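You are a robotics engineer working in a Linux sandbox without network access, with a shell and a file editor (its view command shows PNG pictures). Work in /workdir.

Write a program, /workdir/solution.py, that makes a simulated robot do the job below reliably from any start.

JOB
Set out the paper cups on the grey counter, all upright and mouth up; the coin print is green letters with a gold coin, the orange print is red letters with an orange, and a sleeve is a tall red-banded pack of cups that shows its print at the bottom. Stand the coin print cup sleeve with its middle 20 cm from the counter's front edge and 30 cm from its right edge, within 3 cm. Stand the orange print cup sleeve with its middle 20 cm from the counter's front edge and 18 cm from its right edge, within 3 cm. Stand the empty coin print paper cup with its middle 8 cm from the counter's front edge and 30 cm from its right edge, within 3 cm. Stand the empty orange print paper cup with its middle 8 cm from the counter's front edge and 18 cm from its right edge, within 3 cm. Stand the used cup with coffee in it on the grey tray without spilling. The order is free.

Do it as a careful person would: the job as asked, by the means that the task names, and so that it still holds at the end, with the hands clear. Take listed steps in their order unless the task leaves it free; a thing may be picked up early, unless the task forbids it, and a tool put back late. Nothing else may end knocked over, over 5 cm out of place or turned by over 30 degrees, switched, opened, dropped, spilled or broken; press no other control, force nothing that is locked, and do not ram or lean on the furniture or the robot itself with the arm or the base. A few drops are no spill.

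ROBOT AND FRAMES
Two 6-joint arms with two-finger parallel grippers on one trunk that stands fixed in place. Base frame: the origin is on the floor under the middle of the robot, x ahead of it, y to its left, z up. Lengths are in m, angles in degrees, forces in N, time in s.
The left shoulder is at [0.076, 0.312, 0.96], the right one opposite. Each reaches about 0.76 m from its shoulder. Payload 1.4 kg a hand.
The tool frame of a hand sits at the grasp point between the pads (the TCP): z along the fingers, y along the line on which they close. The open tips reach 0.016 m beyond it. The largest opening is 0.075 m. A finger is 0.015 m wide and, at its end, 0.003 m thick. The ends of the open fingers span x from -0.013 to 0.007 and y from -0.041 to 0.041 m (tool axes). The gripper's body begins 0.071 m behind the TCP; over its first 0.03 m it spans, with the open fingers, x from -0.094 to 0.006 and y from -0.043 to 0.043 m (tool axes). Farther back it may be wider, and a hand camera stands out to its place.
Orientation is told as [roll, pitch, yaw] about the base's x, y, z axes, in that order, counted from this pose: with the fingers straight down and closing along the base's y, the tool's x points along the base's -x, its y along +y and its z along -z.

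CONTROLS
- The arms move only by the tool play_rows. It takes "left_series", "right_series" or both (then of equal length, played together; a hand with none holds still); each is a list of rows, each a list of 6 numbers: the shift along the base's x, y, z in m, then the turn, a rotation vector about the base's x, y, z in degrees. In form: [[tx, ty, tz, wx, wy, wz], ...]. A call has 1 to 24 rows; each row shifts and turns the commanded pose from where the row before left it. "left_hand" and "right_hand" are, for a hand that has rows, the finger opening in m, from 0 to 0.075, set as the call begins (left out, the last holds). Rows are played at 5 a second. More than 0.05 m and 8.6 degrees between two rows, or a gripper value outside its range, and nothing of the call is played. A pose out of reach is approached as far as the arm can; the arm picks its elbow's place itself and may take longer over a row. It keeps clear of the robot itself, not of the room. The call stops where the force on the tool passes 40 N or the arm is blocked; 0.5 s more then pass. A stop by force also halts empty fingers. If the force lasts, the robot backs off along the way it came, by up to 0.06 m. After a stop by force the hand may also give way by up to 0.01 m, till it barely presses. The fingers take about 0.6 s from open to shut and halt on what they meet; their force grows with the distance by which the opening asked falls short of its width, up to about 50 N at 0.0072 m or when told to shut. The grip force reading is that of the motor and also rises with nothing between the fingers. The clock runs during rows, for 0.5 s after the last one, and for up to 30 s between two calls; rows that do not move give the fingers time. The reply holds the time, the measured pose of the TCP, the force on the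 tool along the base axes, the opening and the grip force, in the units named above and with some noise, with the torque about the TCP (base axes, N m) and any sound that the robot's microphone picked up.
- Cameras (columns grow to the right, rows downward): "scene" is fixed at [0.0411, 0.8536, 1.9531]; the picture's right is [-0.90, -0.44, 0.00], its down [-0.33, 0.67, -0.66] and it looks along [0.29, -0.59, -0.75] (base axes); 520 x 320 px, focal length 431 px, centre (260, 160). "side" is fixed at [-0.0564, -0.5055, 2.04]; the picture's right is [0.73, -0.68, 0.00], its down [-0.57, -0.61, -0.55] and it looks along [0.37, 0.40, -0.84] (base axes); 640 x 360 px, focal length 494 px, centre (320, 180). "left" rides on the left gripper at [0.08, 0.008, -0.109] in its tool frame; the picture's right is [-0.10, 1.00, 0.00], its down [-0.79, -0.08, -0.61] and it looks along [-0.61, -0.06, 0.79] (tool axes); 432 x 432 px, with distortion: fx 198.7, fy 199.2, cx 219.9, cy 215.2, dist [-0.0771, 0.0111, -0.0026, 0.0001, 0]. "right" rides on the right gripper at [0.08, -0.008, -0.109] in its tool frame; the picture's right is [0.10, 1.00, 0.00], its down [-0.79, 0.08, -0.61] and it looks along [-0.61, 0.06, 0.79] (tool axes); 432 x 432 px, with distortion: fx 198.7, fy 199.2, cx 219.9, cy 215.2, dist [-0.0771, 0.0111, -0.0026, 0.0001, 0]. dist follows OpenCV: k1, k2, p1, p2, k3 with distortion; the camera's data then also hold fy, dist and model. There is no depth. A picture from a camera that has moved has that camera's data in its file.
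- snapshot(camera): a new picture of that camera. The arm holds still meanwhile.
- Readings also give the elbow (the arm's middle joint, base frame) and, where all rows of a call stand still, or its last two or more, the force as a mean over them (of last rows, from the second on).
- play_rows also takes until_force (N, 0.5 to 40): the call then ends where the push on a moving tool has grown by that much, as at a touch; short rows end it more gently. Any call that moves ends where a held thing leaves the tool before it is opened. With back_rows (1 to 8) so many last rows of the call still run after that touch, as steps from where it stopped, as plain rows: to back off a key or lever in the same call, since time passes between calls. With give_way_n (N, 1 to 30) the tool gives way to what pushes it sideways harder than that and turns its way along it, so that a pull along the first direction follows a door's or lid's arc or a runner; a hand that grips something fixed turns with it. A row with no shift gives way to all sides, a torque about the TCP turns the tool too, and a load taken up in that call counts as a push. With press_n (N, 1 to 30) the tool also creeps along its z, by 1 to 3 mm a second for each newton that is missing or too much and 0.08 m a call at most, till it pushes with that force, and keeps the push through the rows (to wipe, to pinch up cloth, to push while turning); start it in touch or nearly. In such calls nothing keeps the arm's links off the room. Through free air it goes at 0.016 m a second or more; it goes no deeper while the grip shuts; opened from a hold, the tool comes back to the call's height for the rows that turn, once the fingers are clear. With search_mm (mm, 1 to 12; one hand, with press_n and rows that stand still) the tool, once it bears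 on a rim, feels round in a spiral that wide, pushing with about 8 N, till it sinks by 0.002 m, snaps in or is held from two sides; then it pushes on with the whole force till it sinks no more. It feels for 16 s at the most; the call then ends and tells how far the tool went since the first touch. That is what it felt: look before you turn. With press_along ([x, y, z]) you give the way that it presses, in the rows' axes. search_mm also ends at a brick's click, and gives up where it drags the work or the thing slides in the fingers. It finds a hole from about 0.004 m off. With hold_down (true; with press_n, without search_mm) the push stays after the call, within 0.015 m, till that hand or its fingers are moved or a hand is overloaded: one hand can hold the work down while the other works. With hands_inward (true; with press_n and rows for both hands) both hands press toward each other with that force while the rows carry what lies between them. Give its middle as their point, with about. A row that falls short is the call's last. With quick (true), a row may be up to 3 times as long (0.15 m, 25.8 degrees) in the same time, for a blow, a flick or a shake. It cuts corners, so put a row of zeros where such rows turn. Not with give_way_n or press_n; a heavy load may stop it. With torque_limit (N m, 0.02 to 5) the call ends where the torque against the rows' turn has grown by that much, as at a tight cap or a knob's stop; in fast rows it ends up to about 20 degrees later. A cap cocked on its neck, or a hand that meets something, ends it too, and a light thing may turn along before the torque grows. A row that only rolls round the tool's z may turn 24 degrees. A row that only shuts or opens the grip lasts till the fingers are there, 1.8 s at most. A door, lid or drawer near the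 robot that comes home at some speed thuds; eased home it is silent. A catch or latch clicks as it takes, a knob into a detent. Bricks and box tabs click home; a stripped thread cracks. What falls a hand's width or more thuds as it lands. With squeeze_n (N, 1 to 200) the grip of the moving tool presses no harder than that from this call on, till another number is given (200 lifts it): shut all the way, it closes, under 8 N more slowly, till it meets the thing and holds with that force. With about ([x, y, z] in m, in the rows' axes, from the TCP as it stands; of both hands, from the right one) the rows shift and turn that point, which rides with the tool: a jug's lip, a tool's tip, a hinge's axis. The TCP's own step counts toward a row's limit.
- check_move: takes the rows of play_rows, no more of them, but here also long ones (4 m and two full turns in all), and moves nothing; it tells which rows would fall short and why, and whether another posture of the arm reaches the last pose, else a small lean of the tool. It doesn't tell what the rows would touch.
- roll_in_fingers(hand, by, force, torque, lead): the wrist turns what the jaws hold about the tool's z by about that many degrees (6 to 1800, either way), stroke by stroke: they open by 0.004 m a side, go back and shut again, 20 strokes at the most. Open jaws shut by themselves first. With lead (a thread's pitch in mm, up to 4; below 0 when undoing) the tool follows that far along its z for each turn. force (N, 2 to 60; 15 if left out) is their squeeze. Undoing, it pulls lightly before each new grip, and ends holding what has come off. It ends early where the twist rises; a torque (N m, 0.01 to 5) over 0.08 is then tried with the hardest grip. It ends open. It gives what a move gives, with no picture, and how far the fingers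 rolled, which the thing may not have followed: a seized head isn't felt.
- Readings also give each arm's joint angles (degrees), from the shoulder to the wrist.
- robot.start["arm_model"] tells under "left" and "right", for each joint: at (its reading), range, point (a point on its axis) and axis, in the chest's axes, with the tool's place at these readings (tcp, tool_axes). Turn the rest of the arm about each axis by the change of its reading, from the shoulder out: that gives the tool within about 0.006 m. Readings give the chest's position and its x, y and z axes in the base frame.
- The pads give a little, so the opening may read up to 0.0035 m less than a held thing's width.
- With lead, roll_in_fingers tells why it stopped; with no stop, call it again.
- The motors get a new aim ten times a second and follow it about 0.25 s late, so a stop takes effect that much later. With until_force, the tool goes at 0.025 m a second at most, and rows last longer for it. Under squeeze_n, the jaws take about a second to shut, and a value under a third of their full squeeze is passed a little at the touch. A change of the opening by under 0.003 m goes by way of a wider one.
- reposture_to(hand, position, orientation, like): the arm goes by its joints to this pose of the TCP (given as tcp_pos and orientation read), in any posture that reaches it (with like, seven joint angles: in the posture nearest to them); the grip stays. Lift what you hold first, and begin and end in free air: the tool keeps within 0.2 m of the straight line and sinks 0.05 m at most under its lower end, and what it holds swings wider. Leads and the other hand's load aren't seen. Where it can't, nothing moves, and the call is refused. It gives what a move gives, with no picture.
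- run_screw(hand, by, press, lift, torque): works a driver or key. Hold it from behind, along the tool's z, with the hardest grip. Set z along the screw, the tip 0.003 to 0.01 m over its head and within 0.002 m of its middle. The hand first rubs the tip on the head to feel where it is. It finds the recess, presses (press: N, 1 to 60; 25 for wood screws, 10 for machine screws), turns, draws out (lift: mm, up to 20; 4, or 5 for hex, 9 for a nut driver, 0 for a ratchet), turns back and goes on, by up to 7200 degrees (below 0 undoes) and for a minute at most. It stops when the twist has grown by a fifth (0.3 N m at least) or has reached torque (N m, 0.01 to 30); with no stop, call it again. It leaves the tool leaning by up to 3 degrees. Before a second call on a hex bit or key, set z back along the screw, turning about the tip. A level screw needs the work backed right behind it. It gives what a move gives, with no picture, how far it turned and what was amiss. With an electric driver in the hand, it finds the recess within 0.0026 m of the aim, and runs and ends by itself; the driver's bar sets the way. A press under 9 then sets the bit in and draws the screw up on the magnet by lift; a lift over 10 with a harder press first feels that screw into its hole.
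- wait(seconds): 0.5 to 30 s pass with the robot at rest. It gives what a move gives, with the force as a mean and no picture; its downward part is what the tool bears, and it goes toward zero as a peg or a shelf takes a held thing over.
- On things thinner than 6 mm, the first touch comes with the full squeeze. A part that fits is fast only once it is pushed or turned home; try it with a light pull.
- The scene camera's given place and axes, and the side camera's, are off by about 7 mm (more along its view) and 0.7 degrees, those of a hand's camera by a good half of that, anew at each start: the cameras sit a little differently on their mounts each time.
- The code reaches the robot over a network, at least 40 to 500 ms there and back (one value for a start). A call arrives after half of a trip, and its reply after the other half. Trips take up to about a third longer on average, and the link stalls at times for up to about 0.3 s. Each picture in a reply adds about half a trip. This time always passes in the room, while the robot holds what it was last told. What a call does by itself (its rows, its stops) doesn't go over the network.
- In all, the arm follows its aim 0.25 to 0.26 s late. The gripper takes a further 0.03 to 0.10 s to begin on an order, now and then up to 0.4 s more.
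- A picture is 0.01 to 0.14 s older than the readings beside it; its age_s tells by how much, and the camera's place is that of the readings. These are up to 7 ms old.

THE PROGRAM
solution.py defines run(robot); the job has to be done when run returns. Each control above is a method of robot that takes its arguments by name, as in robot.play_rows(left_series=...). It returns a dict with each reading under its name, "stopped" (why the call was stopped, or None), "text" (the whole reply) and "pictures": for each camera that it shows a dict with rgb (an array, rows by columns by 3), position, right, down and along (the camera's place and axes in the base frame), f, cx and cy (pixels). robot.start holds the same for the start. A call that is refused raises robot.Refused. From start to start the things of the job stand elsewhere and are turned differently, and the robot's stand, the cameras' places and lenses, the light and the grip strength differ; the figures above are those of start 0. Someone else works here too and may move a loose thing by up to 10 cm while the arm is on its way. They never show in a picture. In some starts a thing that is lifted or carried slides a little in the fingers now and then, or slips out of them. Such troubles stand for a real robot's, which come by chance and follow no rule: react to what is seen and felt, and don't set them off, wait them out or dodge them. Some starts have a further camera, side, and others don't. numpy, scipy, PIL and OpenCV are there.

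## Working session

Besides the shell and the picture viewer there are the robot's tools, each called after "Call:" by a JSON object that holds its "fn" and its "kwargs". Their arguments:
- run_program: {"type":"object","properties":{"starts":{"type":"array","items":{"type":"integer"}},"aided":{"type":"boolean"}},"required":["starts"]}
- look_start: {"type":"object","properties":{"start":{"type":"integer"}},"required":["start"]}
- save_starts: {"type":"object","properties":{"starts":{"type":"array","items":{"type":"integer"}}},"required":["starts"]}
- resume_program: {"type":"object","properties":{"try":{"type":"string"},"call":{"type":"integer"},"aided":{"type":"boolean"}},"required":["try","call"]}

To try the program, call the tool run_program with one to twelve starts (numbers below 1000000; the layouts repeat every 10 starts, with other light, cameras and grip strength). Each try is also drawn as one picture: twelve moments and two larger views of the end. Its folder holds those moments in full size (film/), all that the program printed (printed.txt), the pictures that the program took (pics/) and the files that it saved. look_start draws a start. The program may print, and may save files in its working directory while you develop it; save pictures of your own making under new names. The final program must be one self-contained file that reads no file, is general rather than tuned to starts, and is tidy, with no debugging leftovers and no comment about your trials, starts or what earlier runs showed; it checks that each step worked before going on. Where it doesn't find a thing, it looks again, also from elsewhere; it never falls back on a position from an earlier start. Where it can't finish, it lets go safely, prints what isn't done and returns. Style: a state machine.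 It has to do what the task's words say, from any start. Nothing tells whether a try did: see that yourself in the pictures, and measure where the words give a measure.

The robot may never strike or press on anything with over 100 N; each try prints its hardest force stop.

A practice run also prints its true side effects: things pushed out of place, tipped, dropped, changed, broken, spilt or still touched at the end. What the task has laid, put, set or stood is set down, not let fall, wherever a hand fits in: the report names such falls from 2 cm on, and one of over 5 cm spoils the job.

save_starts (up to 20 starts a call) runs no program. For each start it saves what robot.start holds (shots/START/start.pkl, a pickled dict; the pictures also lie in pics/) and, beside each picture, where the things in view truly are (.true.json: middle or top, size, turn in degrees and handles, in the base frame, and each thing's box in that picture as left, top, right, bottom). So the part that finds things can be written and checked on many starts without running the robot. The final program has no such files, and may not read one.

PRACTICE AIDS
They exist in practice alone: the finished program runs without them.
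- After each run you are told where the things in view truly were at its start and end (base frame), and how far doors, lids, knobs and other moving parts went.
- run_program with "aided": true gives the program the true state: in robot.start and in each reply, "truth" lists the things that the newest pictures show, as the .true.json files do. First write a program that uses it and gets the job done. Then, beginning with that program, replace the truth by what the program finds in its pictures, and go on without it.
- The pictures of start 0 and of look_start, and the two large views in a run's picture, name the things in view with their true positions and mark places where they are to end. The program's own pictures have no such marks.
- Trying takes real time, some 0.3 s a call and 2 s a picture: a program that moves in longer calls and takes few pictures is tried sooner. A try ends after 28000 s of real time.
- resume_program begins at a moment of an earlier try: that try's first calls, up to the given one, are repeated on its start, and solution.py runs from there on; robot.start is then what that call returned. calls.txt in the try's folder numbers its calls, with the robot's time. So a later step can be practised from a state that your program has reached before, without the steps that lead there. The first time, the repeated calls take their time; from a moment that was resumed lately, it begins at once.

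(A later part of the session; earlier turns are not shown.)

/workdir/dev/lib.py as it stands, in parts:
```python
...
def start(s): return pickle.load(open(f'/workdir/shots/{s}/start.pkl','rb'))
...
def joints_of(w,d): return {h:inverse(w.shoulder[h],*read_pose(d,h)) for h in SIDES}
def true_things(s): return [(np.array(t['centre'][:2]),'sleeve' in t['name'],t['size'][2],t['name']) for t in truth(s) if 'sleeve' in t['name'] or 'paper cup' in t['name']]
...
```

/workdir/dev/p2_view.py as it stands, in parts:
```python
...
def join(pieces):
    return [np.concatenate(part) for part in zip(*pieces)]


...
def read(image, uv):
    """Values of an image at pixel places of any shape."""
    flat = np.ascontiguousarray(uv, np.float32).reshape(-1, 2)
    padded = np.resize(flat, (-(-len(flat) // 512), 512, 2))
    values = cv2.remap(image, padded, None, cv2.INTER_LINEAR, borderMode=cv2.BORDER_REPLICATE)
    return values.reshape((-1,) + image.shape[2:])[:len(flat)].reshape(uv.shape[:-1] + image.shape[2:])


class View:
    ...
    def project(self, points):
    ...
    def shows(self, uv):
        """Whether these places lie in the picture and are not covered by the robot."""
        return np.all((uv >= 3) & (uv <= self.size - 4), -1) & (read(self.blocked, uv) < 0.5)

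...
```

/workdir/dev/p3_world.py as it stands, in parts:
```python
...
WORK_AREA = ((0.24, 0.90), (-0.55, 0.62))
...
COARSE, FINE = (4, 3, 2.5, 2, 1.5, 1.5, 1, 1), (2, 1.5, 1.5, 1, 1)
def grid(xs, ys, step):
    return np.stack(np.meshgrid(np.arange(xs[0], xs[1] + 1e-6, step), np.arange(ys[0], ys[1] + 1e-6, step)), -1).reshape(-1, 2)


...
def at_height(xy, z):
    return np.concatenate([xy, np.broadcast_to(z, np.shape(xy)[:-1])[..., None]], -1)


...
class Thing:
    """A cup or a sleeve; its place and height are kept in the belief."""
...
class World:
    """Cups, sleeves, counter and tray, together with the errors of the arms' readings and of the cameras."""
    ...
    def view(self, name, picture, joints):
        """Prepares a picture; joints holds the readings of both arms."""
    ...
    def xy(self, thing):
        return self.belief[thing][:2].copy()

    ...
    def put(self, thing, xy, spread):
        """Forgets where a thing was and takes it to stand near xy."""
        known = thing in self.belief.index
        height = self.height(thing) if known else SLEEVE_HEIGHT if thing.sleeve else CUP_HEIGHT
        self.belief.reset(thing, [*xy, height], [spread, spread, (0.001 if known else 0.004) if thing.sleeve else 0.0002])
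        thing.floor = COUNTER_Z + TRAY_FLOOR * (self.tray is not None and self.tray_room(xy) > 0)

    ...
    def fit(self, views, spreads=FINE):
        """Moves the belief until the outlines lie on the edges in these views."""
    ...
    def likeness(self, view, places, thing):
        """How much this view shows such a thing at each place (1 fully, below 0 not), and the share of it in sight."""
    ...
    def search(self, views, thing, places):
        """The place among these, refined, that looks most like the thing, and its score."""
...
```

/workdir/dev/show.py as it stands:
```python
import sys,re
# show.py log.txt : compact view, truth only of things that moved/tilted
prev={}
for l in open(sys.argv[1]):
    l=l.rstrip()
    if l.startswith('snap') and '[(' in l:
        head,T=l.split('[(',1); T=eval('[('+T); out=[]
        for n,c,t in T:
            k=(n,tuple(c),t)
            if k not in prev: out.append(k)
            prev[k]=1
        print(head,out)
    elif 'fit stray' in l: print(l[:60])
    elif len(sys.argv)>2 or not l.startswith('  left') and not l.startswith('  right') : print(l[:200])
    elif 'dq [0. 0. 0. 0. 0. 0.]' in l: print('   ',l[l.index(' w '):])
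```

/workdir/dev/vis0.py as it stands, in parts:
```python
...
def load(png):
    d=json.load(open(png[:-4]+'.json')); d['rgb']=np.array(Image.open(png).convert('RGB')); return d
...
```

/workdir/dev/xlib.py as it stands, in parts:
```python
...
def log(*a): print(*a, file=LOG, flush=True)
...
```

```bash
cd /workdir && python3 dev/show.py runs/010_start0/log.txt | grep -v '^   at' | grep -v 'fit stray' | grep -v 'pre\|far'; python3 - <<'E'
import pickle,cv2,numpy as np
L=pickle.load(open('/workdir/runs/010_start0/log.pkl','rb'))
ims=[]
for i,(t,c,r,l) in enumerate(L['shots']):
    if t not in('around','moved'): continue
    a=np.asarray(r['pictures'][c]['rgb']); a=(255*(a/255)**0.6).astype('uint8')[100:350,66:366].copy()
    cv2.putText(a,f"{i} {t} {l['left_gripper_width']}",(5,20),0,0.6,(255,255,0),2); ims.append(a)
cv2.imwrite('/tmp/m.png',np.vstack([np.hstack(ims[i::2]) for i in (0,1)])[...,::-1])
E
```

```text
===  coin print paper cup -45 45 0.035 -0.006 200 0.0715
snap 3 left around  [('orange cup', (0.53, 0.036, 0.939), 0), ('orange cup', (0.63, -0.131, 0.939), 0), ('coin cup', (0.394, 0.054, 0.939), 0), ('coin cup sleeve', (0.658, -0.005, 1.002), 0), ('orange cup sleeve', (0.597, -0.25, 1.005), 0)]
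     w 0.0709 0.1 F [-2.8, 2.3, -0.6]
snap 4 left shut  []
     w 0.068 0.3 F [-2.6, 1.8, -0.5]
STOP stopped in row 3 (left hand): the held thing left the tool; the commanded pose is now the measured one time_s: 23.0
left_tcp_pos: [0.3885, 0.0421, 0.9521]
left_orientation: [0.2, -50.3, -44.1]
left_wrist_force: [3.6, -1.5, 0.4]
left_mean force: [-0.45, 0.83, 0.25]
left_torque: [0.02, 0.06, -0.06]
left_gripper_width: 0.0676
left_grasp_force: 0.2
left_joint angles: [36.4, 0.8, 0.0, 122.5, 6.6, 84.3, -4
     w 0.0676 0.2 F [3.6, -1.5, 0.4]
STOP stopped in row 3 (left hand): the held thing left the tool; the commanded pose is now the measured one time_s: 24.3
left_tcp_pos: [0.3887, 0.042, 0.9523]
left_orientation: [0.3, -50.4, -44.1]
left_wrist_force: [3.5, -1.1, 0.3]
left_mean force: [0.96, -0.13, 1.09]
left_torque: [0.03, 0.05, -0.03]
left_gripper_width: 0.0637
left_grasp_force: 0.0
left_joint angles: [36.4, 0.8, 0.0, 122.5, 6.6, 84.3, -4.
     w 0.0637 0.0 F [3.5, -1.1, 0.3]
STOP stopped in row 4 (left hand): the held thing left the tool; the commanded pose is now the measured one time_s: 25.6
left_tcp_pos: [0.389, 0.0424, 0.9522]
left_orientation: [0.2, -50.4, -44.0]
left_wrist_force: [0.7, 0.3, 0.8]
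left_mean force: [-0.19, 0.49, -0.04]
left_torque: [0.0, 0.02, -0.01]
left_gripper_width: 0.0613
left_grasp_force: 2.6
left_joint angles: [36.3, 0.8, 0.0, 122.5, 6.6, 84.3, -5.0
     w 0.0613 2.6 F [0.7, 0.3, 0.8]
snap 5 left lifted  [('coin cup', (0.393, 0.056, 0.966), 0)]
     w 0.0613 2.3 F [-1.6, 1.8, -0.9]
snap 6 left moved  [('coin cup', (0.413, 0.025, 0.976), 1)]
snap 7 left down  [('coin cup', (0.414, 0.025, 0.94), 0)]
     w 0.075 0.1 F [-0.9, 0.9, 0.2]
snap 8 left back  [('coin cup', (0.413, 0.025, 0.939), 0)]
snap 9 left back
===  coin print paper cup -45 30 0.045 0.0 2 0.0
snap 12 left around  []
     w 0.0612 3.2 F [-2.4, 2.2, -0.1]
snap 13 left shut  []
     w 0.0612 3.1 F [-2.7, 2.2, 0.3]
snap 14 left lifted  [('coin cup', (0.41, 0.024, 0.966), 1)]
     w 0.0612 2.3 F [-1.9, 3.1, -1.1]
snap 15 left moved  [('coin cup', (0.413, -0.002, 0.975), 1)]
snap 16 left down  [('coin cup', (0.412, -0.006, 0.94), 0)]
     w 0.075 0.1 F [0.2, 0.3, 2.1]
snap 17 left back  [('coin cup', (0.412, -0.006, 0.939), 0)]
snap 18 left back
===  coin print paper cup -45 22 0.056 0.0 4 0.058
snap 21 left around  [('coin cup', (0.416, -0.009, 0.939), 0)]
     w 0.0619 3.3 F [-0.9, 1.6, 0.3]
snap 22 left shut  [('coin cup', (0.416, -0.009, 0.94), 1)]
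     w 0.0619 2.4 F [-1.0, 2.0, 0.4]
snap 23 left lifted  [('coin cup', (0.414, -0.009, 0.966), 1)]
     w 0.0619 2.5 F [-1.2, 1.9, 0.4]
snap 24 left moved  [('coin cup', (0.415, -0.036, 0.973), 1)]
snap 25 left down  [('coin cup', (0.416, -0.038, 0.94), 1)]
     w 0.075 0.1 F [0.1, 0.8, 0.5]
snap 26 left back  [('coin cup', (0.416, -0.038, 0.939), 0)]
snap 27 left back
===  orange print paper cup -45 40 0.04 -0.004 3 0.0
snap 31 left around  []
     w 0.0584 4.2 F [-2.8, 1.8, -0.4]
snap 32 left shut  [('orange cup', (0.531, 0.037, 0.94), 0)]
     w 0.0584 4.6 F [-3.1, 1.8, -0.9]
snap 33 left lifted  [('orange cup', (0.528, 0.037, 0.964), 0)]
     w 0.0584 3.8 F [4.3, -2.0, -1.2]
snap 34 left moved  [('orange cup', (0.501, 0.061, 0.972), 2)]
snap 35 left down  [('orange cup', (0.499, 0.065, 0.94), 2)]
     w 0.075 0.1 F [-2.8, 0.7, 0.1]
snap 36 left back  [('orange cup', (0.5, 0.064, 0.939), 0)]
snap 37 left back
===  orange print paper cup -45 40 0.055 -0.002 200 0.064
snap 40 left around  []
     w 0.0643 1.7 F [-4.5, 2.4, 1.2]
snap 41 left shut  [('orange cup', (0.501, 0.064, 0.94), 0)]
     w 0.0643 1.9 F [-3.3, 1.6, 0.7]
snap 42 left lifted  [('orange cup', (0.499, 0.064, 0.963), 0)]
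     w 0.0643 1.9 F [3.7, -1.4, 0.5]
snap 43 left moved  [('orange cup', (0.473, 0.061, 0.975), 2)]
snap 44 left down  [('orange cup', (0.47, 0.062, 0.94), 0)]
     w 0.0751 0.2 F [1.6, 0.6, 0.3]
snap 45 left back  [('orange cup', (0.471, 0.062, 0.939), 0)]
snap 46 left back
```

View /tmp/m.png

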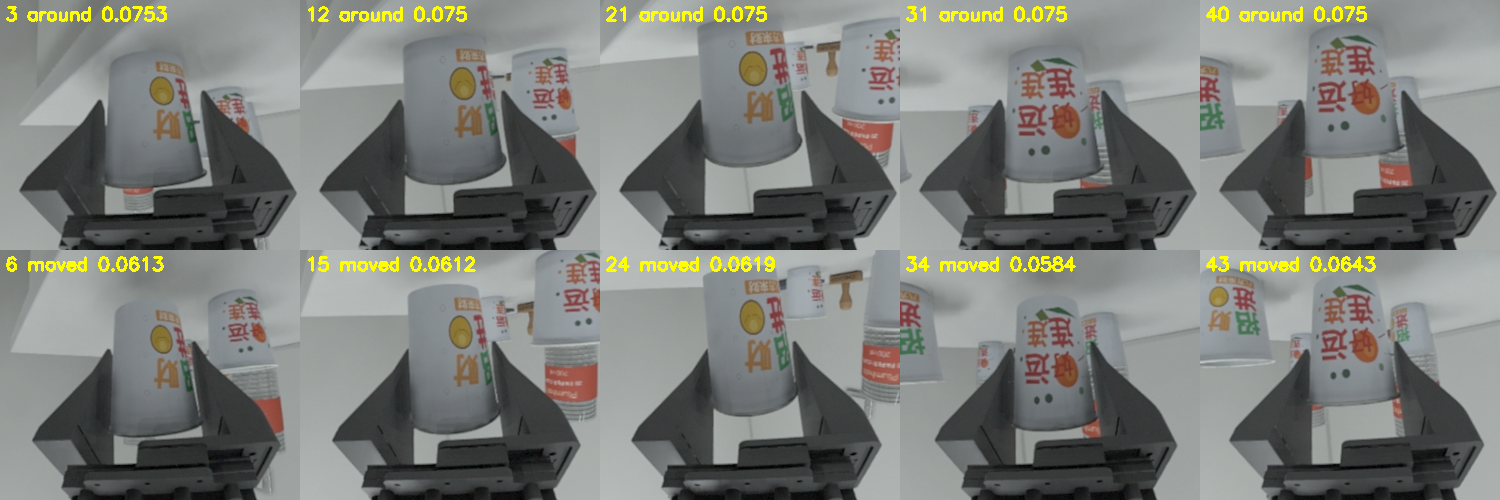

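```bash
cd /workdir; python3 - <<'E'
exec(open('/workdir/dev/lib.py').read())
import matplotlib
E
python3 - <<'E'
exec(open('/workdir/dev/lib.py').read())
for run in ('009','010'):
  L=pickle.load(open(f'/workdir/runs/{run}_start0/log.pkl','rb'))
  print(run)
  for h,q,b,a,r in L['moves'][3:48 if run=='009' else 30]:
    print(len(q)-1,'dcmd',np.degrees(q[-1]-q[0]).round(1),'dread',np.degrees(a-b).round(1),'lag',np.degrees(a-q[-1]).round(2))
E
```

```text
009
9 dcmd [-30.7  14.7  22.3 -30.4 -13.5  13.9] dread [-30.8  14.5  22.2 -30.9 -13.   13.2] lag [ 0.15 -0.08 -0.45  0.24  0.31 -0.53]
3 dcmd [ -6.9   8.9  10.  -24.5   5.2  -6.3] dread [ -7.1   8.3  10.4 -24.4   4.9  -5.7] lag [-0.01 -0.69 -0.12  0.31  0.02  0.06]
4 dcmd [-1.7  8.9 -2.6 -6.2  1.3 -1.4] dread [-1.6  9.4 -1.6 -6.7  0.8 -1. ] lag [ 0.16 -0.21  0.91 -0.16 -0.38  0.46]
5 dcmd [-1.2  6.6 -6.5 -1.3  1.1 -1.2] dread [-1.3  6.7 -7.2 -0.8  1.3 -1.4] lag [ 0.1  -0.12  0.27  0.37 -0.15  0.32]
3 dcmd [-0.5  3.9 -3.  -0.9  0.2 -0.3] dread [-0.3  3.5 -2.7 -0.6 -0.1 -0.2] lag [ 0.32 -0.51  0.61  0.66 -0.37  0.43]
3 dcmd [-0.6  3.  -2.9 -0.4  0.5 -0.4] dread [-0.5  3.2 -3.2 -0.4  0.4 -0.4] lag [ 0.37 -0.25  0.28  0.67 -0.47  0.41]
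1 dcmd [0. 0. 0. 0. 0. 0.] dread [-0.2  0.   0.  -1.   0.2 -0.3] lag [ 0.18 -0.2   0.32 -0.35 -0.23  0.15]
3 dcmd [ 0.1 -2.3 -4.9  8.2 -0.1  0.3] dread [ 0.  -1.6 -4.4  8.   0.1 -0. ] lag [ 0.06  0.45  0.77 -0.55 -0.01 -0.15]
1 dcmd [ 0.1 -0.7 -0.5  0.2 -0.2  0.3] dread [ 0.1 -0.7 -0.4  0.1 -0.1  0.2] lag [ 0.04  0.45  0.86 -0.62  0.15 -0.21]
2 dcmd [-2.   7.3 -7.7  0.2  1.3 -1.4] dread [-1.7  6.3 -7.7  0.   0.9 -0.9] lag [ 0.39 -0.56  0.82 -0.8  -0.25  0.27]
1 dcmd [0. 0. 0. 0. 0. 0.] dread [ 0.  -0.  -0.2  0.4 -0.  -0. ] lag [ 0.4  -0.57  0.6  -0.37 -0.27  0.23]
4 dcmd [-0.4  2.   3.3 -4.4  0.4 -0.4] dread [-0.5  2.   2.6 -3.7  0.3 -0.5] lag [ 0.23 -0.66 -0.19  0.26 -0.41  0.12]
4 dcmd [ 0.2  0.6  2.1 -2.5  0.1  0.1] dread [ 0.1  0.9  1.7 -2.1  0.3  0.1] lag [ 0.12 -0.37 -0.53  0.66 -0.27  0.1 ]
2 dcmd [ 0.1  0.2  1.3 -1.8 -0.1  0. ] dread [ 0.1  0.2  0.8 -2.3 -0.1 -0. ] lag [ 0.12 -0.34 -0.97  0.12 -0.2   0.06]
1 dcmd [0. 0. 0. 0. 0. 0.] dread [-0.1 -0.   0.8 -0.6  0.1 -0. ] lag [ 0.06 -0.37 -0.18 -0.45 -0.13  0.03]
7 dcmd [  2.  -18.3  14.6   4.6  -1.5   1.5] dread [  1.9 -17.2  14.5   4.4  -1.1   0.9] lag [-0.04  0.73 -0.28 -0.66  0.26 -0.52]
3 dcmd [  0.6  -9.2  14.  -20.9  -1.9  -1.4] dread [  0.6  -9.4  13.6 -19.3  -2.   -0.4] lag [-0.04  0.48 -0.74  0.94  0.21  0.54]
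4 dcmd [-1.   8.1 -2.8 -6.1  0.8 -1.1] dread [-0.6  7.3 -1.5 -6.6  0.4 -1.3] lag [ 0.38 -0.36  0.55  0.42 -0.2   0.3 ]
5 dcmd [-1.1  7.8 -7.2 -0.7  1.  -0.1] dread [-1.2  7.7 -6.9 -1.1  0.7 -0.3] lag [ 0.3  -0.51  0.8  -0.01 -0.48  0.11]
4 dcmd [-0.3  4.1 -4.1  0.3  0.6 -0. ] dread [-0.1  4.  -4.   0.   0.4 -0.1] lag [ 0.52 -0.65  0.85 -0.25 -0.7   0.09]
3 dcmd [-0.5  2.7 -2.7  0.3  0.4 -0.1] dread [-0.7  2.8 -2.9  0.3  0.5 -0. ] lag [ 0.27 -0.53  0.63 -0.29 -0.62  0.15]
1 dcmd [0. 0. 0. 0. 0. 0.] dread [ 0.  -0.  -0.   0.   0.2  0. ] lag [ 0.29 -0.54  0.61 -0.27 -0.44  0.16]
3 dcmd [ 0.2 -3.1 -4.2  7.4 -0.3 -0.1] dread [ 0.1 -2.1 -4.1  7.3 -0.   0. ] lag [ 0.2   0.42  0.73 -0.39 -0.19  0.24]
1 dcmd [ 0.1 -1.  -0.1  0.1 -0.2 -0.1] dread [ 0.1 -0.8 -0.3  0.5 -0.  -0.2] lag [ 0.16  0.54  0.51 -0.04  0.05  0.17]
2 dcmd [-3.9  4.1 -4.1 -0.4  3.2 -1.9] dread [-4.   3.  -3.9 -0.4  2.9 -1.9] lag [ 0.14 -0.57  0.73 -0.06 -0.23  0.15]
1 dcmd [0. 0. 0. 0. 0. 0.] dread [-0.   0.  -0.1  0.1  0.  -0. ] lag [ 0.12 -0.56  0.65  0.01 -0.21  0.14]
4 dcmd [ 0.   2.7  2.5 -4.3  0.3  0. ] dread [-0.1  2.9  1.3 -3.7  0.5 -0. ] lag [-0.04 -0.36 -0.58  0.62  0.04  0.05]
4 dcmd [ 0.2  0.6  2.3 -2.5 -0.2  0.1] dread [ 0.2  0.6  2.5 -2.6 -0.1  0. ] lag [-0.   -0.39 -0.45  0.6   0.2   0.01]
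2 dcmd [-0.   0.7  0.7 -1.4 -0.2  0. ] dread [ 0.1  0.5  0.5 -1.5 -0.2  0.1] lag [ 0.16 -0.55 -0.64  0.55  0.16  0.06]
1 dcmd [0. 0. 0. 0. 0. 0.] dread [-0.   0.1  0.5 -0.5 -0.2 -0.1] lag [ 0.13 -0.41 -0.17  0.03 -0.02  0.  ]
7 dcmd [  0.6 -19.1  14.9   4.6  -0.4   0.4] dread [  0.6 -18.2  14.5   4.5  -0.4   0. ] lag [ 0.11  0.48 -0.58 -0.08 -0.   -0.38]
5 dcmd [ -0.5  15.9 -32.5  46.1   1.5   0.5] dread [ -0.3  14.7 -31.1  45.6   1.    0.8] lag [ 0.28 -0.71  0.83 -0.62 -0.46 -0.16]
4 dcmd [-0.5  7.7 -6.1 -1.2  0.5 -0.1] dread [-0.5  7.9 -6.4 -0.5  0.5  0.1] lag [ 0.23 -0.53  0.56  0.13 -0.46 -0.02]
5 dcmd [-0.4  7.1 -8.5  0.6  0.2 -0.5] dread [-0.3  7.  -8.5  0.3  0.5 -0.1] lag [ 0.26 -0.63  0.53 -0.21 -0.18  0.39]
3 dcmd [-0.1  4.1 -5.4  1.8 -0.2 -0.5] dread [-0.2  4.  -5.1  1.5  0.1 -0.7] lag [ 0.22 -0.75  0.79 -0.44  0.16  0.17]
3 dcmd [-0.   2.8 -4.1  1.4 -0.3  0.2] dread [-0.   3.  -4.5  1.6 -0.3  0.1] lag [ 0.18 -0.59  0.36 -0.14  0.18  0.12]
1 dcmd [0. 0. 0. 0. 0. 0.] dread [-0.1  0.4 -0.5  0.2 -0.1 -0.1] lag [ 0.06 -0.23 -0.13  0.09  0.05  0.01]
3 dcmd [ 0.2 -0.8 -5.5  6.2  0.1  0.2] dread [ 0.2 -0.2 -4.8  5.8 -0.   0. ] lag [ 0.06  0.34  0.61 -0.3  -0.09 -0.09]
1 dcmd [-0.  -0.6 -0.7  0.4  0.1  0.1] dread [ 0.   0.  -1.1  0.9  0.  -0.1] lag [ 0.09  0.91  0.28  0.18 -0.19 -0.25]
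2 dcmd [-2.9  4.7 -7.4  2.   1.5 -2.3] dread [-2.7  3.  -7.2  1.6  1.4 -1.8] lag [ 0.22 -0.72  0.47 -0.27 -0.37  0.27]
1 dcmd [0. 0. 0. 0. 0. 0.] dread [-0.1  0.2 -0.3  0.2  0.  -0.1] lag [ 0.14 -0.53  0.21 -0.09 -0.32  0.2 ]
4 dcmd [-0.1  1.3  4.4 -3.9  0.1 -0.5] dread [-0.   1.   4.  -3.5  0.4 -0.4] lag [ 0.16 -0.81 -0.18  0.3  -0.05  0.26]
4 dcmd [-0.   0.3  2.1 -2.2 -0.3 -0.1] dread [ 0.   0.1  2.7 -2.6 -0.3 -0.1] lag [ 0.19 -1.05  0.39 -0.1  -0.03  0.24]
2 dcmd [-0.   0.3  0.7 -0.9 -0.   0. ] dread [-0.   0.2  0.3 -0.7  0.  -0. ] lag [ 0.2  -1.16 -0.03  0.15  0.01  0.21]
1 dcmd [0. 0. 0. 0. 0. 0.] dread [ 0.  0. -0. -0. -0.  0.] lag [ 0.2  -1.14 -0.03  0.13  0.01  0.22]
010
9 dcmd [-30.7  14.7  22.3 -30.4 -13.5  13.9] dread [-31.6  14.6  22.1 -30.6 -12.2  12.9] lag [ 0.05 -0.13 -0.37  0.3   0.36 -0.44]
3 dcmd [ -6.9   8.9  10.1 -24.6   5.   -6.3] dread [ -7.    8.5  10.3 -24.6   4.7  -5.8] lag [-0.05 -0.52 -0.19  0.36  0.03  0.05]
4 dcmd [-1.7  8.6 -2.5 -6.1  1.3 -1.4] dread [-1.5  8.9 -1.4 -6.7  1.  -1. ] lag [ 0.14 -0.26  0.96 -0.22 -0.28  0.46]
5 dcmd [-1.3  7.  -6.7 -1.3  1.1 -1.3] dread [-1.3  7.  -7.4 -0.8  1.  -1.7] lag [ 0.19 -0.22  0.26  0.26 -0.36  0.06]
3 dcmd [-0.6  3.9 -2.9 -0.8  0.5 -0. ] dread [-0.5  3.5 -2.4 -0.7  0.6  0. ] lag [ 0.25 -0.62  0.79  0.36 -0.27  0.06]
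3 dcmd [-0.4  3.  -3.1 -0.2  0.1 -0.3] dread [-0.4  3.2 -3.3 -0.3  0.1 -0. ] lag [ 0.26 -0.46  0.52  0.21 -0.27  0.27]
1 dcmd [0. 0. 0. 0. 0. 0.] dread [-0.   0.2 -0.2  0.1  0.  -0. ] lag [ 0.24 -0.25  0.28  0.33 -0.24  0.27]
1 dcmd [0. 0. 0. 0. 0. 0.] dread [-0.   0.   0.  -0.3  0.   0. ] lag [ 0.21 -0.24  0.31 -0.01 -0.22  0.28]
1 dcmd [0. 0. 0. 0. 0. 0.] dread [ 0.  -0.  -0.1  0.1 -0.   0. ] lag [ 0.22 -0.28  0.25  0.09 -0.24  0.29]
1 dcmd [0. 0. 0. 0. 0. 0.] dread [-0.  -0.   0.  -0.1  0.1 -0. ] lag [-0.04 -0.03  0.05 -0.13  0.12 -0.04]
1 dcmd [0. 0. 0. 0. 0. 0.] dread [ 0.1  0.   0.  -0.  -0.1  0. ] lag [ 0.11  0.01  0.01 -0.01 -0.11  0.01]
3 dcmd [-0.  -2.3 -4.7  7.6 -0.  -0.2] dread [-0.1 -1.8 -4.2  7.4  0.  -0. ] lag [-0.02  0.5   0.47 -0.13  0.07  0.17]
1 dcmd [ 0.  -0.5 -0.5  0.1 -0.1 -0.2] dread [ 0.1 -0.3 -0.5 -0.  -0.1  0.1] lag [ 0.06  0.67  0.47 -0.27  0.02  0.38]
2 dcmd [-2.1  7.2 -7.6  0.3  1.5 -1.7] dread [-2.1  6.  -7.6  0.   1.4 -1.7] lag [ 0.08 -0.47  0.52 -0.52 -0.01  0.39]
1 dcmd [0. 0. 0. 0. 0. 0.] dread [-0.   0.  -0.1  0.  -0.1  0.1] lag [ 0.07 -0.43  0.45 -0.49 -0.08  0.45]
4 dcmd [-0.   2.1  3.1 -3.9  0.1 -0.1] dread [ 0.   2.1  2.2 -3.  -0.  -0.2] lag [ 0.08 -0.44 -0.49  0.43 -0.21  0.36]
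4 dcmd [-0.   0.6  2.2 -2.8  0.1  0.1] dread [ 0.   0.3  2.6 -2.8  0.  -0. ] lag [ 0.13 -0.74 -0.16  0.37 -0.29  0.22]
3 dcmd [-0.1  0.8  0.6 -1.3  0.1  0.1] dread [ 0.   0.5  0.4 -1.6 -0.   0. ] lag [ 0.2  -1.   -0.32  0.05 -0.4   0.13]
1 dcmd [0. 0. 0. 0. 0. 0.] dread [-0.1  0.6  0.   0.2  0.1 -0. ] lag [ 0.15 -0.41 -0.31  0.25 -0.35  0.08]
7 dcmd [  1.9 -18.6  15.1   3.6  -1.3   1.5] dread [  1.8 -17.8  14.9   3.1  -0.9   1.1] lag [ 0.03  0.47 -0.54 -0.2   0.07 -0.4 ]
3 dcmd [  1.6 -10.4  14.6 -19.7  -2.9  -1. ] dread [  1.2 -10.7  14.8 -18.5  -2.3  -0.2] lag [-0.31  0.17 -0.34  0.91  0.72  0.33]
4 dcmd [-0.8  8.6 -3.2 -6.3  0.3 -0.9] dread [-0.2  8.  -2.4 -6.4 -0.7 -0.7] lag [ 0.21 -0.45  0.44  0.81 -0.27  0.52]
5 dcmd [-1.5  7.8 -6.8 -1.2  1.8 -0.7] dread [-1.4  7.6 -6.3 -1.9  1.5 -1. ] lag [ 0.31 -0.69  0.89  0.05 -0.6   0.25]
4 dcmd [-0.6  4.2 -4.2  0.5  0.7  0. ] dread [-0.7  4.2 -4.2 -0.1  0.8 -0.1] lag [ 0.21 -0.71  0.92 -0.53 -0.49  0.09]
3 dcmd [-0.2  2.6 -2.6  0.6  0.1  0. ] dread [-0.4  2.6 -2.6  0.4  0.7 -0. ] lag [ 0.02 -0.71  0.93 -0.71  0.05  0.04]
1 dcmd [0. 0. 0. 0. 0. 0.] dread [-0.1  0.2 -0.6  0.6  0.1  0. ] lag [-0.04 -0.48  0.33 -0.14  0.12  0.07]
1 dcmd [0. 0. 0. 0. 0. 0.] dread [ 0.  -0.   0.1 -0.2 -0.1  0. ] lag [-0.01 -0.49  0.4  -0.3  -0.    0.12]Traceback (most recent call last):
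  File "<stdin>", line 2, in <module>
ModuleNotFoundError: No module named 'matplotlib'
```

```bash
cd /workdir
cat > /tmp/a.py <<'E'
exec(open('/workdir/dev/lib.py').read())
ims=[]
for s in range(0,20,1):
    d=start(s); w=World(d); J=joints_of(w,d)
    v=w.view('scene',d['pictures']['scene'],J)
    G=np.stack(np.meshgrid(np.arange(0.95,0.15,-0.004),np.arange(0.85,-0.6,-0.004),indexing='ij'),-1)
    uv=v.project(at_height(G,0.905)); ok=v.shows(uv)
    a=read(v.rgb,uv)/w.colour['scene']*170*ok[...,None]
    a=np.clip(a,0,255).astype('uint8').copy(); cv2.putText(a,str(s),(3,15),0,0.5,(255,255,0),1); ims.append(a)
cv2.imwrite('/tmp/m.png',np.vstack([np.hstack(ims[i:i+5]) for i in range(0,20,5)])[...,::-1])
E
python3 /tmp/a.py
```

```text
(no output)
```

View /tmp/m.png

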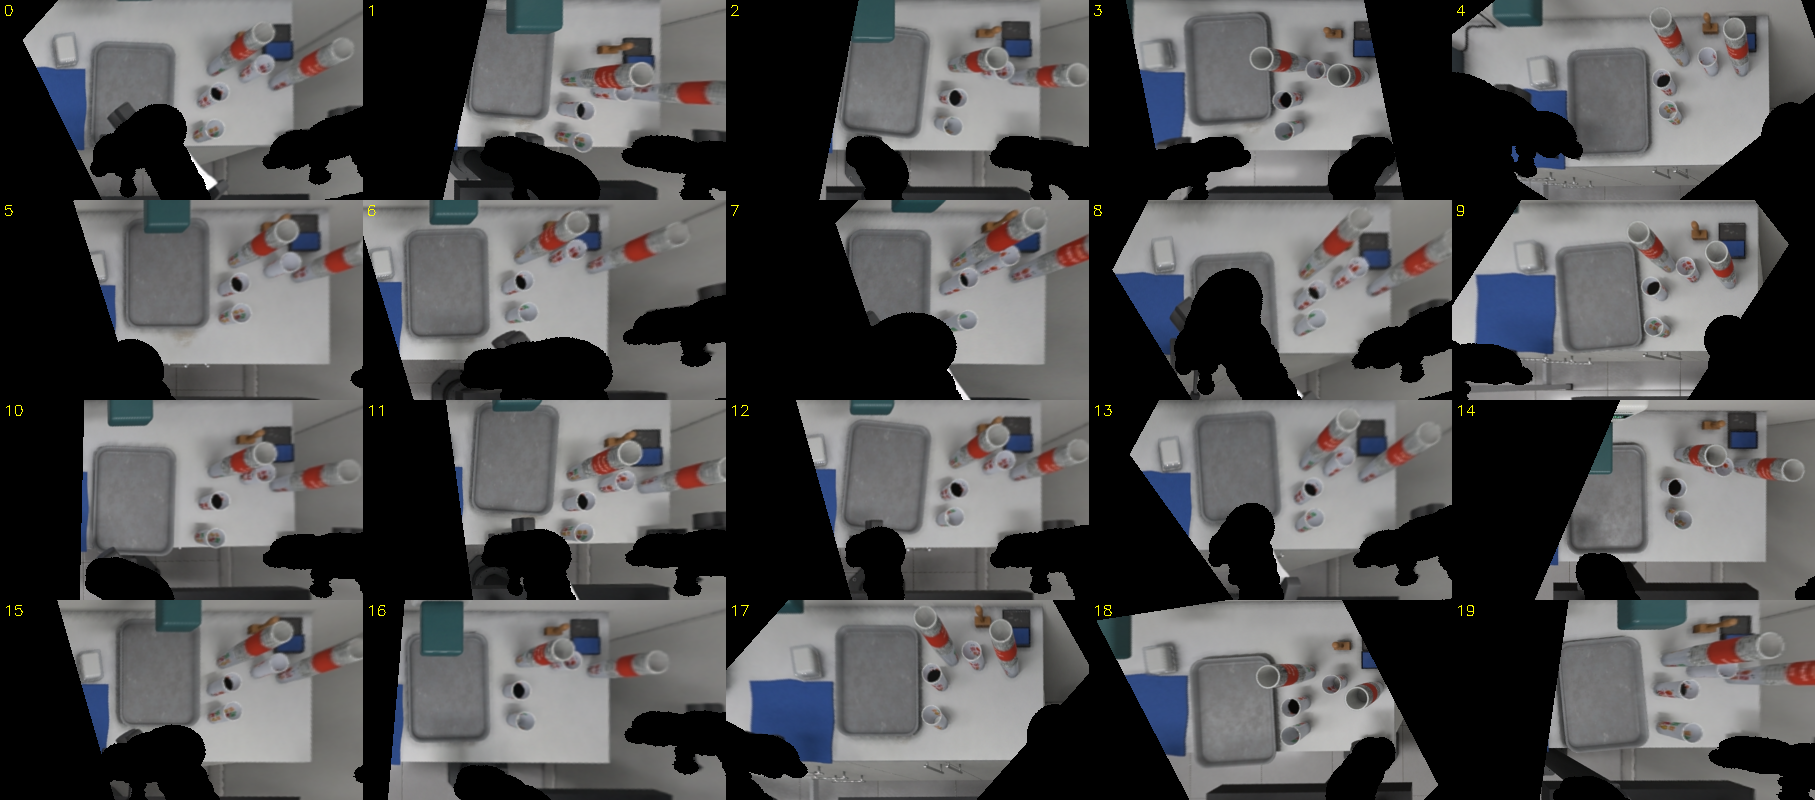

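```bash
cd /workdir && cat > /tmp/a.py <<'E'
exec(open('/workdir/dev/lib.py').read())
for s in range(0,20,1):
    d=start(s); w=World(d); J=joints_of(w,d); t0=time.time()
    v=w.view('scene',d['pictures']['scene'],J)
    T=true_things(s) if s%10!=4 else []
    out=[]
    for sl in (True,True,True,False,False,False,False):
        th=Thing(sl); xy,sc=w.search([v],th,grid(*WORK_AREA,0.008)); sh=w.likeness(v,xy[None],th)[1][0]
        e=min([np.linalg.norm(xy-p) for p,k,h,n in T if k==sl]+[9])
        if len(out)!=2:
            w.put(th,xy,0.01); w.things.append(th); w.fit([v],COARSE); su=v.support.get(th,(0,0))[1]
        else: su=0
        out.append('%s%.2f/%.2f t%.2f e%3d'%('S' if sl else 'c',sc,sh,su,min(e*1000,999)))
    print(s,' | '.join(out),'%.1fs'%(time.time()-t0))
E
python3 /tmp/a.py
```

```text
0 S0.44/1.00 t0.73 e 19 | S0.41/1.00 t0.71 e 15 | S0.00/0.00 t0.00 e363 | c0.33/1.00 t0.81 e 20 | c0.25/1.00 t0.75 e 26 | c0.07/0.07 t0.00 e197 | c0.09/0.14 t0.00 e132 0.8s
1 S0.50/1.00 t0.72 e 34 | S0.39/1.00 t0.73 e 21 | S0.07/0.37 t0.00 e115 | c0.30/0.49 t0.78 e 17 | c0.17/1.00 t0.52 e162 | c0.04/0.04 t0.00 e253 | c0.04/0.15 t0.46 e483 0.8s
2 S0.29/1.00 t0.72 e 18 | S0.26/1.00 t0.71 e 19 | S0.00/0.00 t0.00 e410 | c0.17/0.36 t0.51 e 42 | c0.18/1.00 t0.44 e139 | c0.06/0.11 t0.00 e158 | c0.09/1.00 t0.45 e 30 0.7s
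3 S0.02/0.07 t0.00 e681 | S0.00/0.00 t0.00 e520 | S0.00/0.00 t0.00 e472 | c0.55/1.00 t0.48 e143 | c0.54/1.00 t0.65 e117 | c0.06/1.00 t0.41 e147 | c0.07/1.00 t0.44 e 59 0.7s
4 S0.22/1.00 t0.75 e999 | S0.26/1.00 t0.80 e999 | S0.00/0.00 t0.00 e999 | c0.13/1.00 t0.52 e999 | c0.16/0.86 t0.47 e999 | c0.02/0.14 t0.40 e999 | c0.05/1.00 t0.44 e999 0.8s
5 S0.33/1.00 t0.71 e 32 | S0.34/1.00 t0.74 e 18 | S0.00/0.00 t0.00 e103 | c0.21/0.29 t0.74 e154 | c0.15/0.85 t0.78 e 69 | c0.09/0.11 t0.00 e247 | c0.07/0.11 t0.65 e114 0.8s
6 S0.41/1.00 t0.72 e  7 | S0.35/1.00 t0.75 e  6 | S0.00/0.00 t0.00 e564 | c0.35/1.00 t0.78 e 21 | c0.21/1.00 t0.78 e 31 | c0.09/0.11 t0.00 e101 | c0.06/0.07 t0.00 e261 0.7s
7 S0.63/1.00 t0.74 e 13 | S0.40/1.00 t0.74 e 17 | S0.00/0.00 t0.00 e117 | c0.48/0.61 t0.80 e 15 | c0.32/1.00 t0.76 e 51 | c0.35/0.39 t0.48 e143 | c0.22/1.00 t0.77 e 24 0.8s
8 S0.31/1.00 t0.76 e 21 | S0.31/1.00 t0.72 e 25 | S0.00/0.00 t0.00 e350 | c0.08/0.11 t0.00 e236 | c0.07/0.07 t0.85 e102 | c0.10/1.00 t0.80 e 12 | c0.02/0.14 t0.48 e296 0.8s
9 S0.17/1.00 t0.75 e 17 | S0.00/0.00 t0.00 e504 | S0.00/0.00 t0.00 e455 | c0.53/1.00 t0.55 e153 | c0.13/1.00 t0.33 e158 | c0.02/0.07 t0.85 e608 | c0.00/0.00 t0.00 e581 0.7s
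10 S0.20/1.00 t0.72 e 13 | S0.12/1.00 t0.70 e  7 | S0.00/0.00 t0.00 e425 | c0.32/0.65 t0.53 e150 | c0.20/0.71 t0.62 e 37 | c0.08/0.11 t0.00 e219 | c0.04/0.04 t0.00 e517 0.7s
11 S0.44/1.00 t0.78 e 23 | S0.21/1.00 t0.75 e 17 | S0.00/0.00 t0.00 e420 | c0.32/0.47 t0.49 e171 | c0.07/0.07 t0.00 e260 | c0.06/0.11 t0.00 e130 | c0.06/0.18 t0.19 e318 0.8s
12 S0.20/1.00 t0.74 e  7 | S0.10/1.00 t0.74 e  7 | S0.00/0.00 t0.00 e386 | c0.21/0.39 t0.17 e134 | c0.21/0.82 t0.79 e 30 | c0.06/0.07 t0.00 e 99 | c0.06/0.07 t0.62 e182 0.8s
13 S0.22/1.00 t0.75 e  2 | S0.14/1.00 t0.70 e  6 | S0.00/0.00 t0.00 e412 | c0.24/1.00 t0.76 e  8 | c0.14/1.00 t0.43 e 48 | c0.07/0.07 t0.00 e212 | c0.00/0.00 t0.00 e567 0.8s
14 S0.00/0.00 t0.21 e999 | S0.00/0.00 t0.19 e999 | S0.00/0.00 t0.00 e999 | c0.60/1.00 t0.59 e999 | c0.53/1.00 t0.54 e999 | c0.17/0.57 t0.57 e999 | c0.09/0.54 t0.77 e999 0.6s
15 S0.24/1.00 t0.74 e 21 | S0.27/1.00 t0.75 e 28 | S0.00/0.00 t0.00 e 57 | c0.32/0.39 t0.69 e139 | c0.07/0.11 t0.53 e166 | c0.07/0.07 t0.48 e131 | c0.00/0.00 t0.00 e288 0.7s
16 S0.21/1.00 t0.71 e  9 | S0.00/0.00 t0.00 e597 | S0.00/0.00 t0.00 e565 | c0.50/1.00 t0.48 e 67 | c0.18/1.00 t0.48 e 48 | c0.09/0.14 t0.00 e243 | c0.11/0.50 t0.58 e  9 0.7s
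17 S0.40/1.00 t0.75 e 11 | S0.27/1.00 t0.75 e  8 | S0.02/0.03 t0.00 e741 | c0.10/0.86 t0.43 e155 | c0.00/0.00 t0.00 e585 | c0.00/0.00 t0.00 e557 | c0.00/0.00 t0.00 e515 0.7s
18 S0.00/0.00 t0.09 e357 | S0.02/0.03 t0.03 e690 | S0.00/0.00 t0.00 e436 | c0.58/1.00 t0.49 e107 | c0.51/1.00 t0.66 e129 | c0.00/0.00 t0.00 e547 | c0.00/0.00 t0.00 e454 0.6s
19 S0.56/1.00 t0.77 e  8 | S0.46/1.00 t0.68 e 20 | S0.00/0.00 t0.00 e499 | c0.29/1.00 t0.82 e 34 | c0.18/1.00 t0.53 e173 | c0.14/0.39 t0.53 e 40 | c0.06/0.11 t0.00 e384 0.7s
```

```bash
cd /workdir && cat > /tmp/a.py <<'E'
exec(open('/workdir/dev/lib.py').read())
rows=[]
for s in (3,9,12,16,18,8):
    d=start(s); w=World(d); J=joints_of(w,d); t0=time.time()
    v=w.view('scene',d['pictures']['scene'],J)
    c=v.project(np.array([*np.mean([p for p,*_ in true_things(s)],0),0.96])).astype(int)
    x0,y0=max(c[0]-80,0),max(c[1]-80,0); sl=np.s_[y0:y0+150,x0:x0+160]
    g=lambda a:np.dstack([np.clip(a,0,255)]*3)
    P=[np.clip(v.rgb/w.colour['scene']*190,0,255),g(127+127*v.cup),g(127+v.cool*1000),g(127+127*v.band)]
    rows.append(np.vstack([cv2.resize(p[sl].astype('uint8'),(320,300),interpolation=cv2.INTER_NEAREST) for p in P]))
    print(s,w.colour['scene'])
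cv2.imwrite('/tmp/m.png',np.hstack(rows)[...,::-1])
E
python3 /tmp/a.py
```

```text
3 [157.0242 162.5266 168.3295]
9 [130.0275 126.4982 123.8274]
12 [138.4183 135.3174 126.5553]
16 [121.1737 130.3642 135.781 ]
18 [169.6357 166.0586 157.7169]
8 [163.4007 164.1755 155.7257]
```

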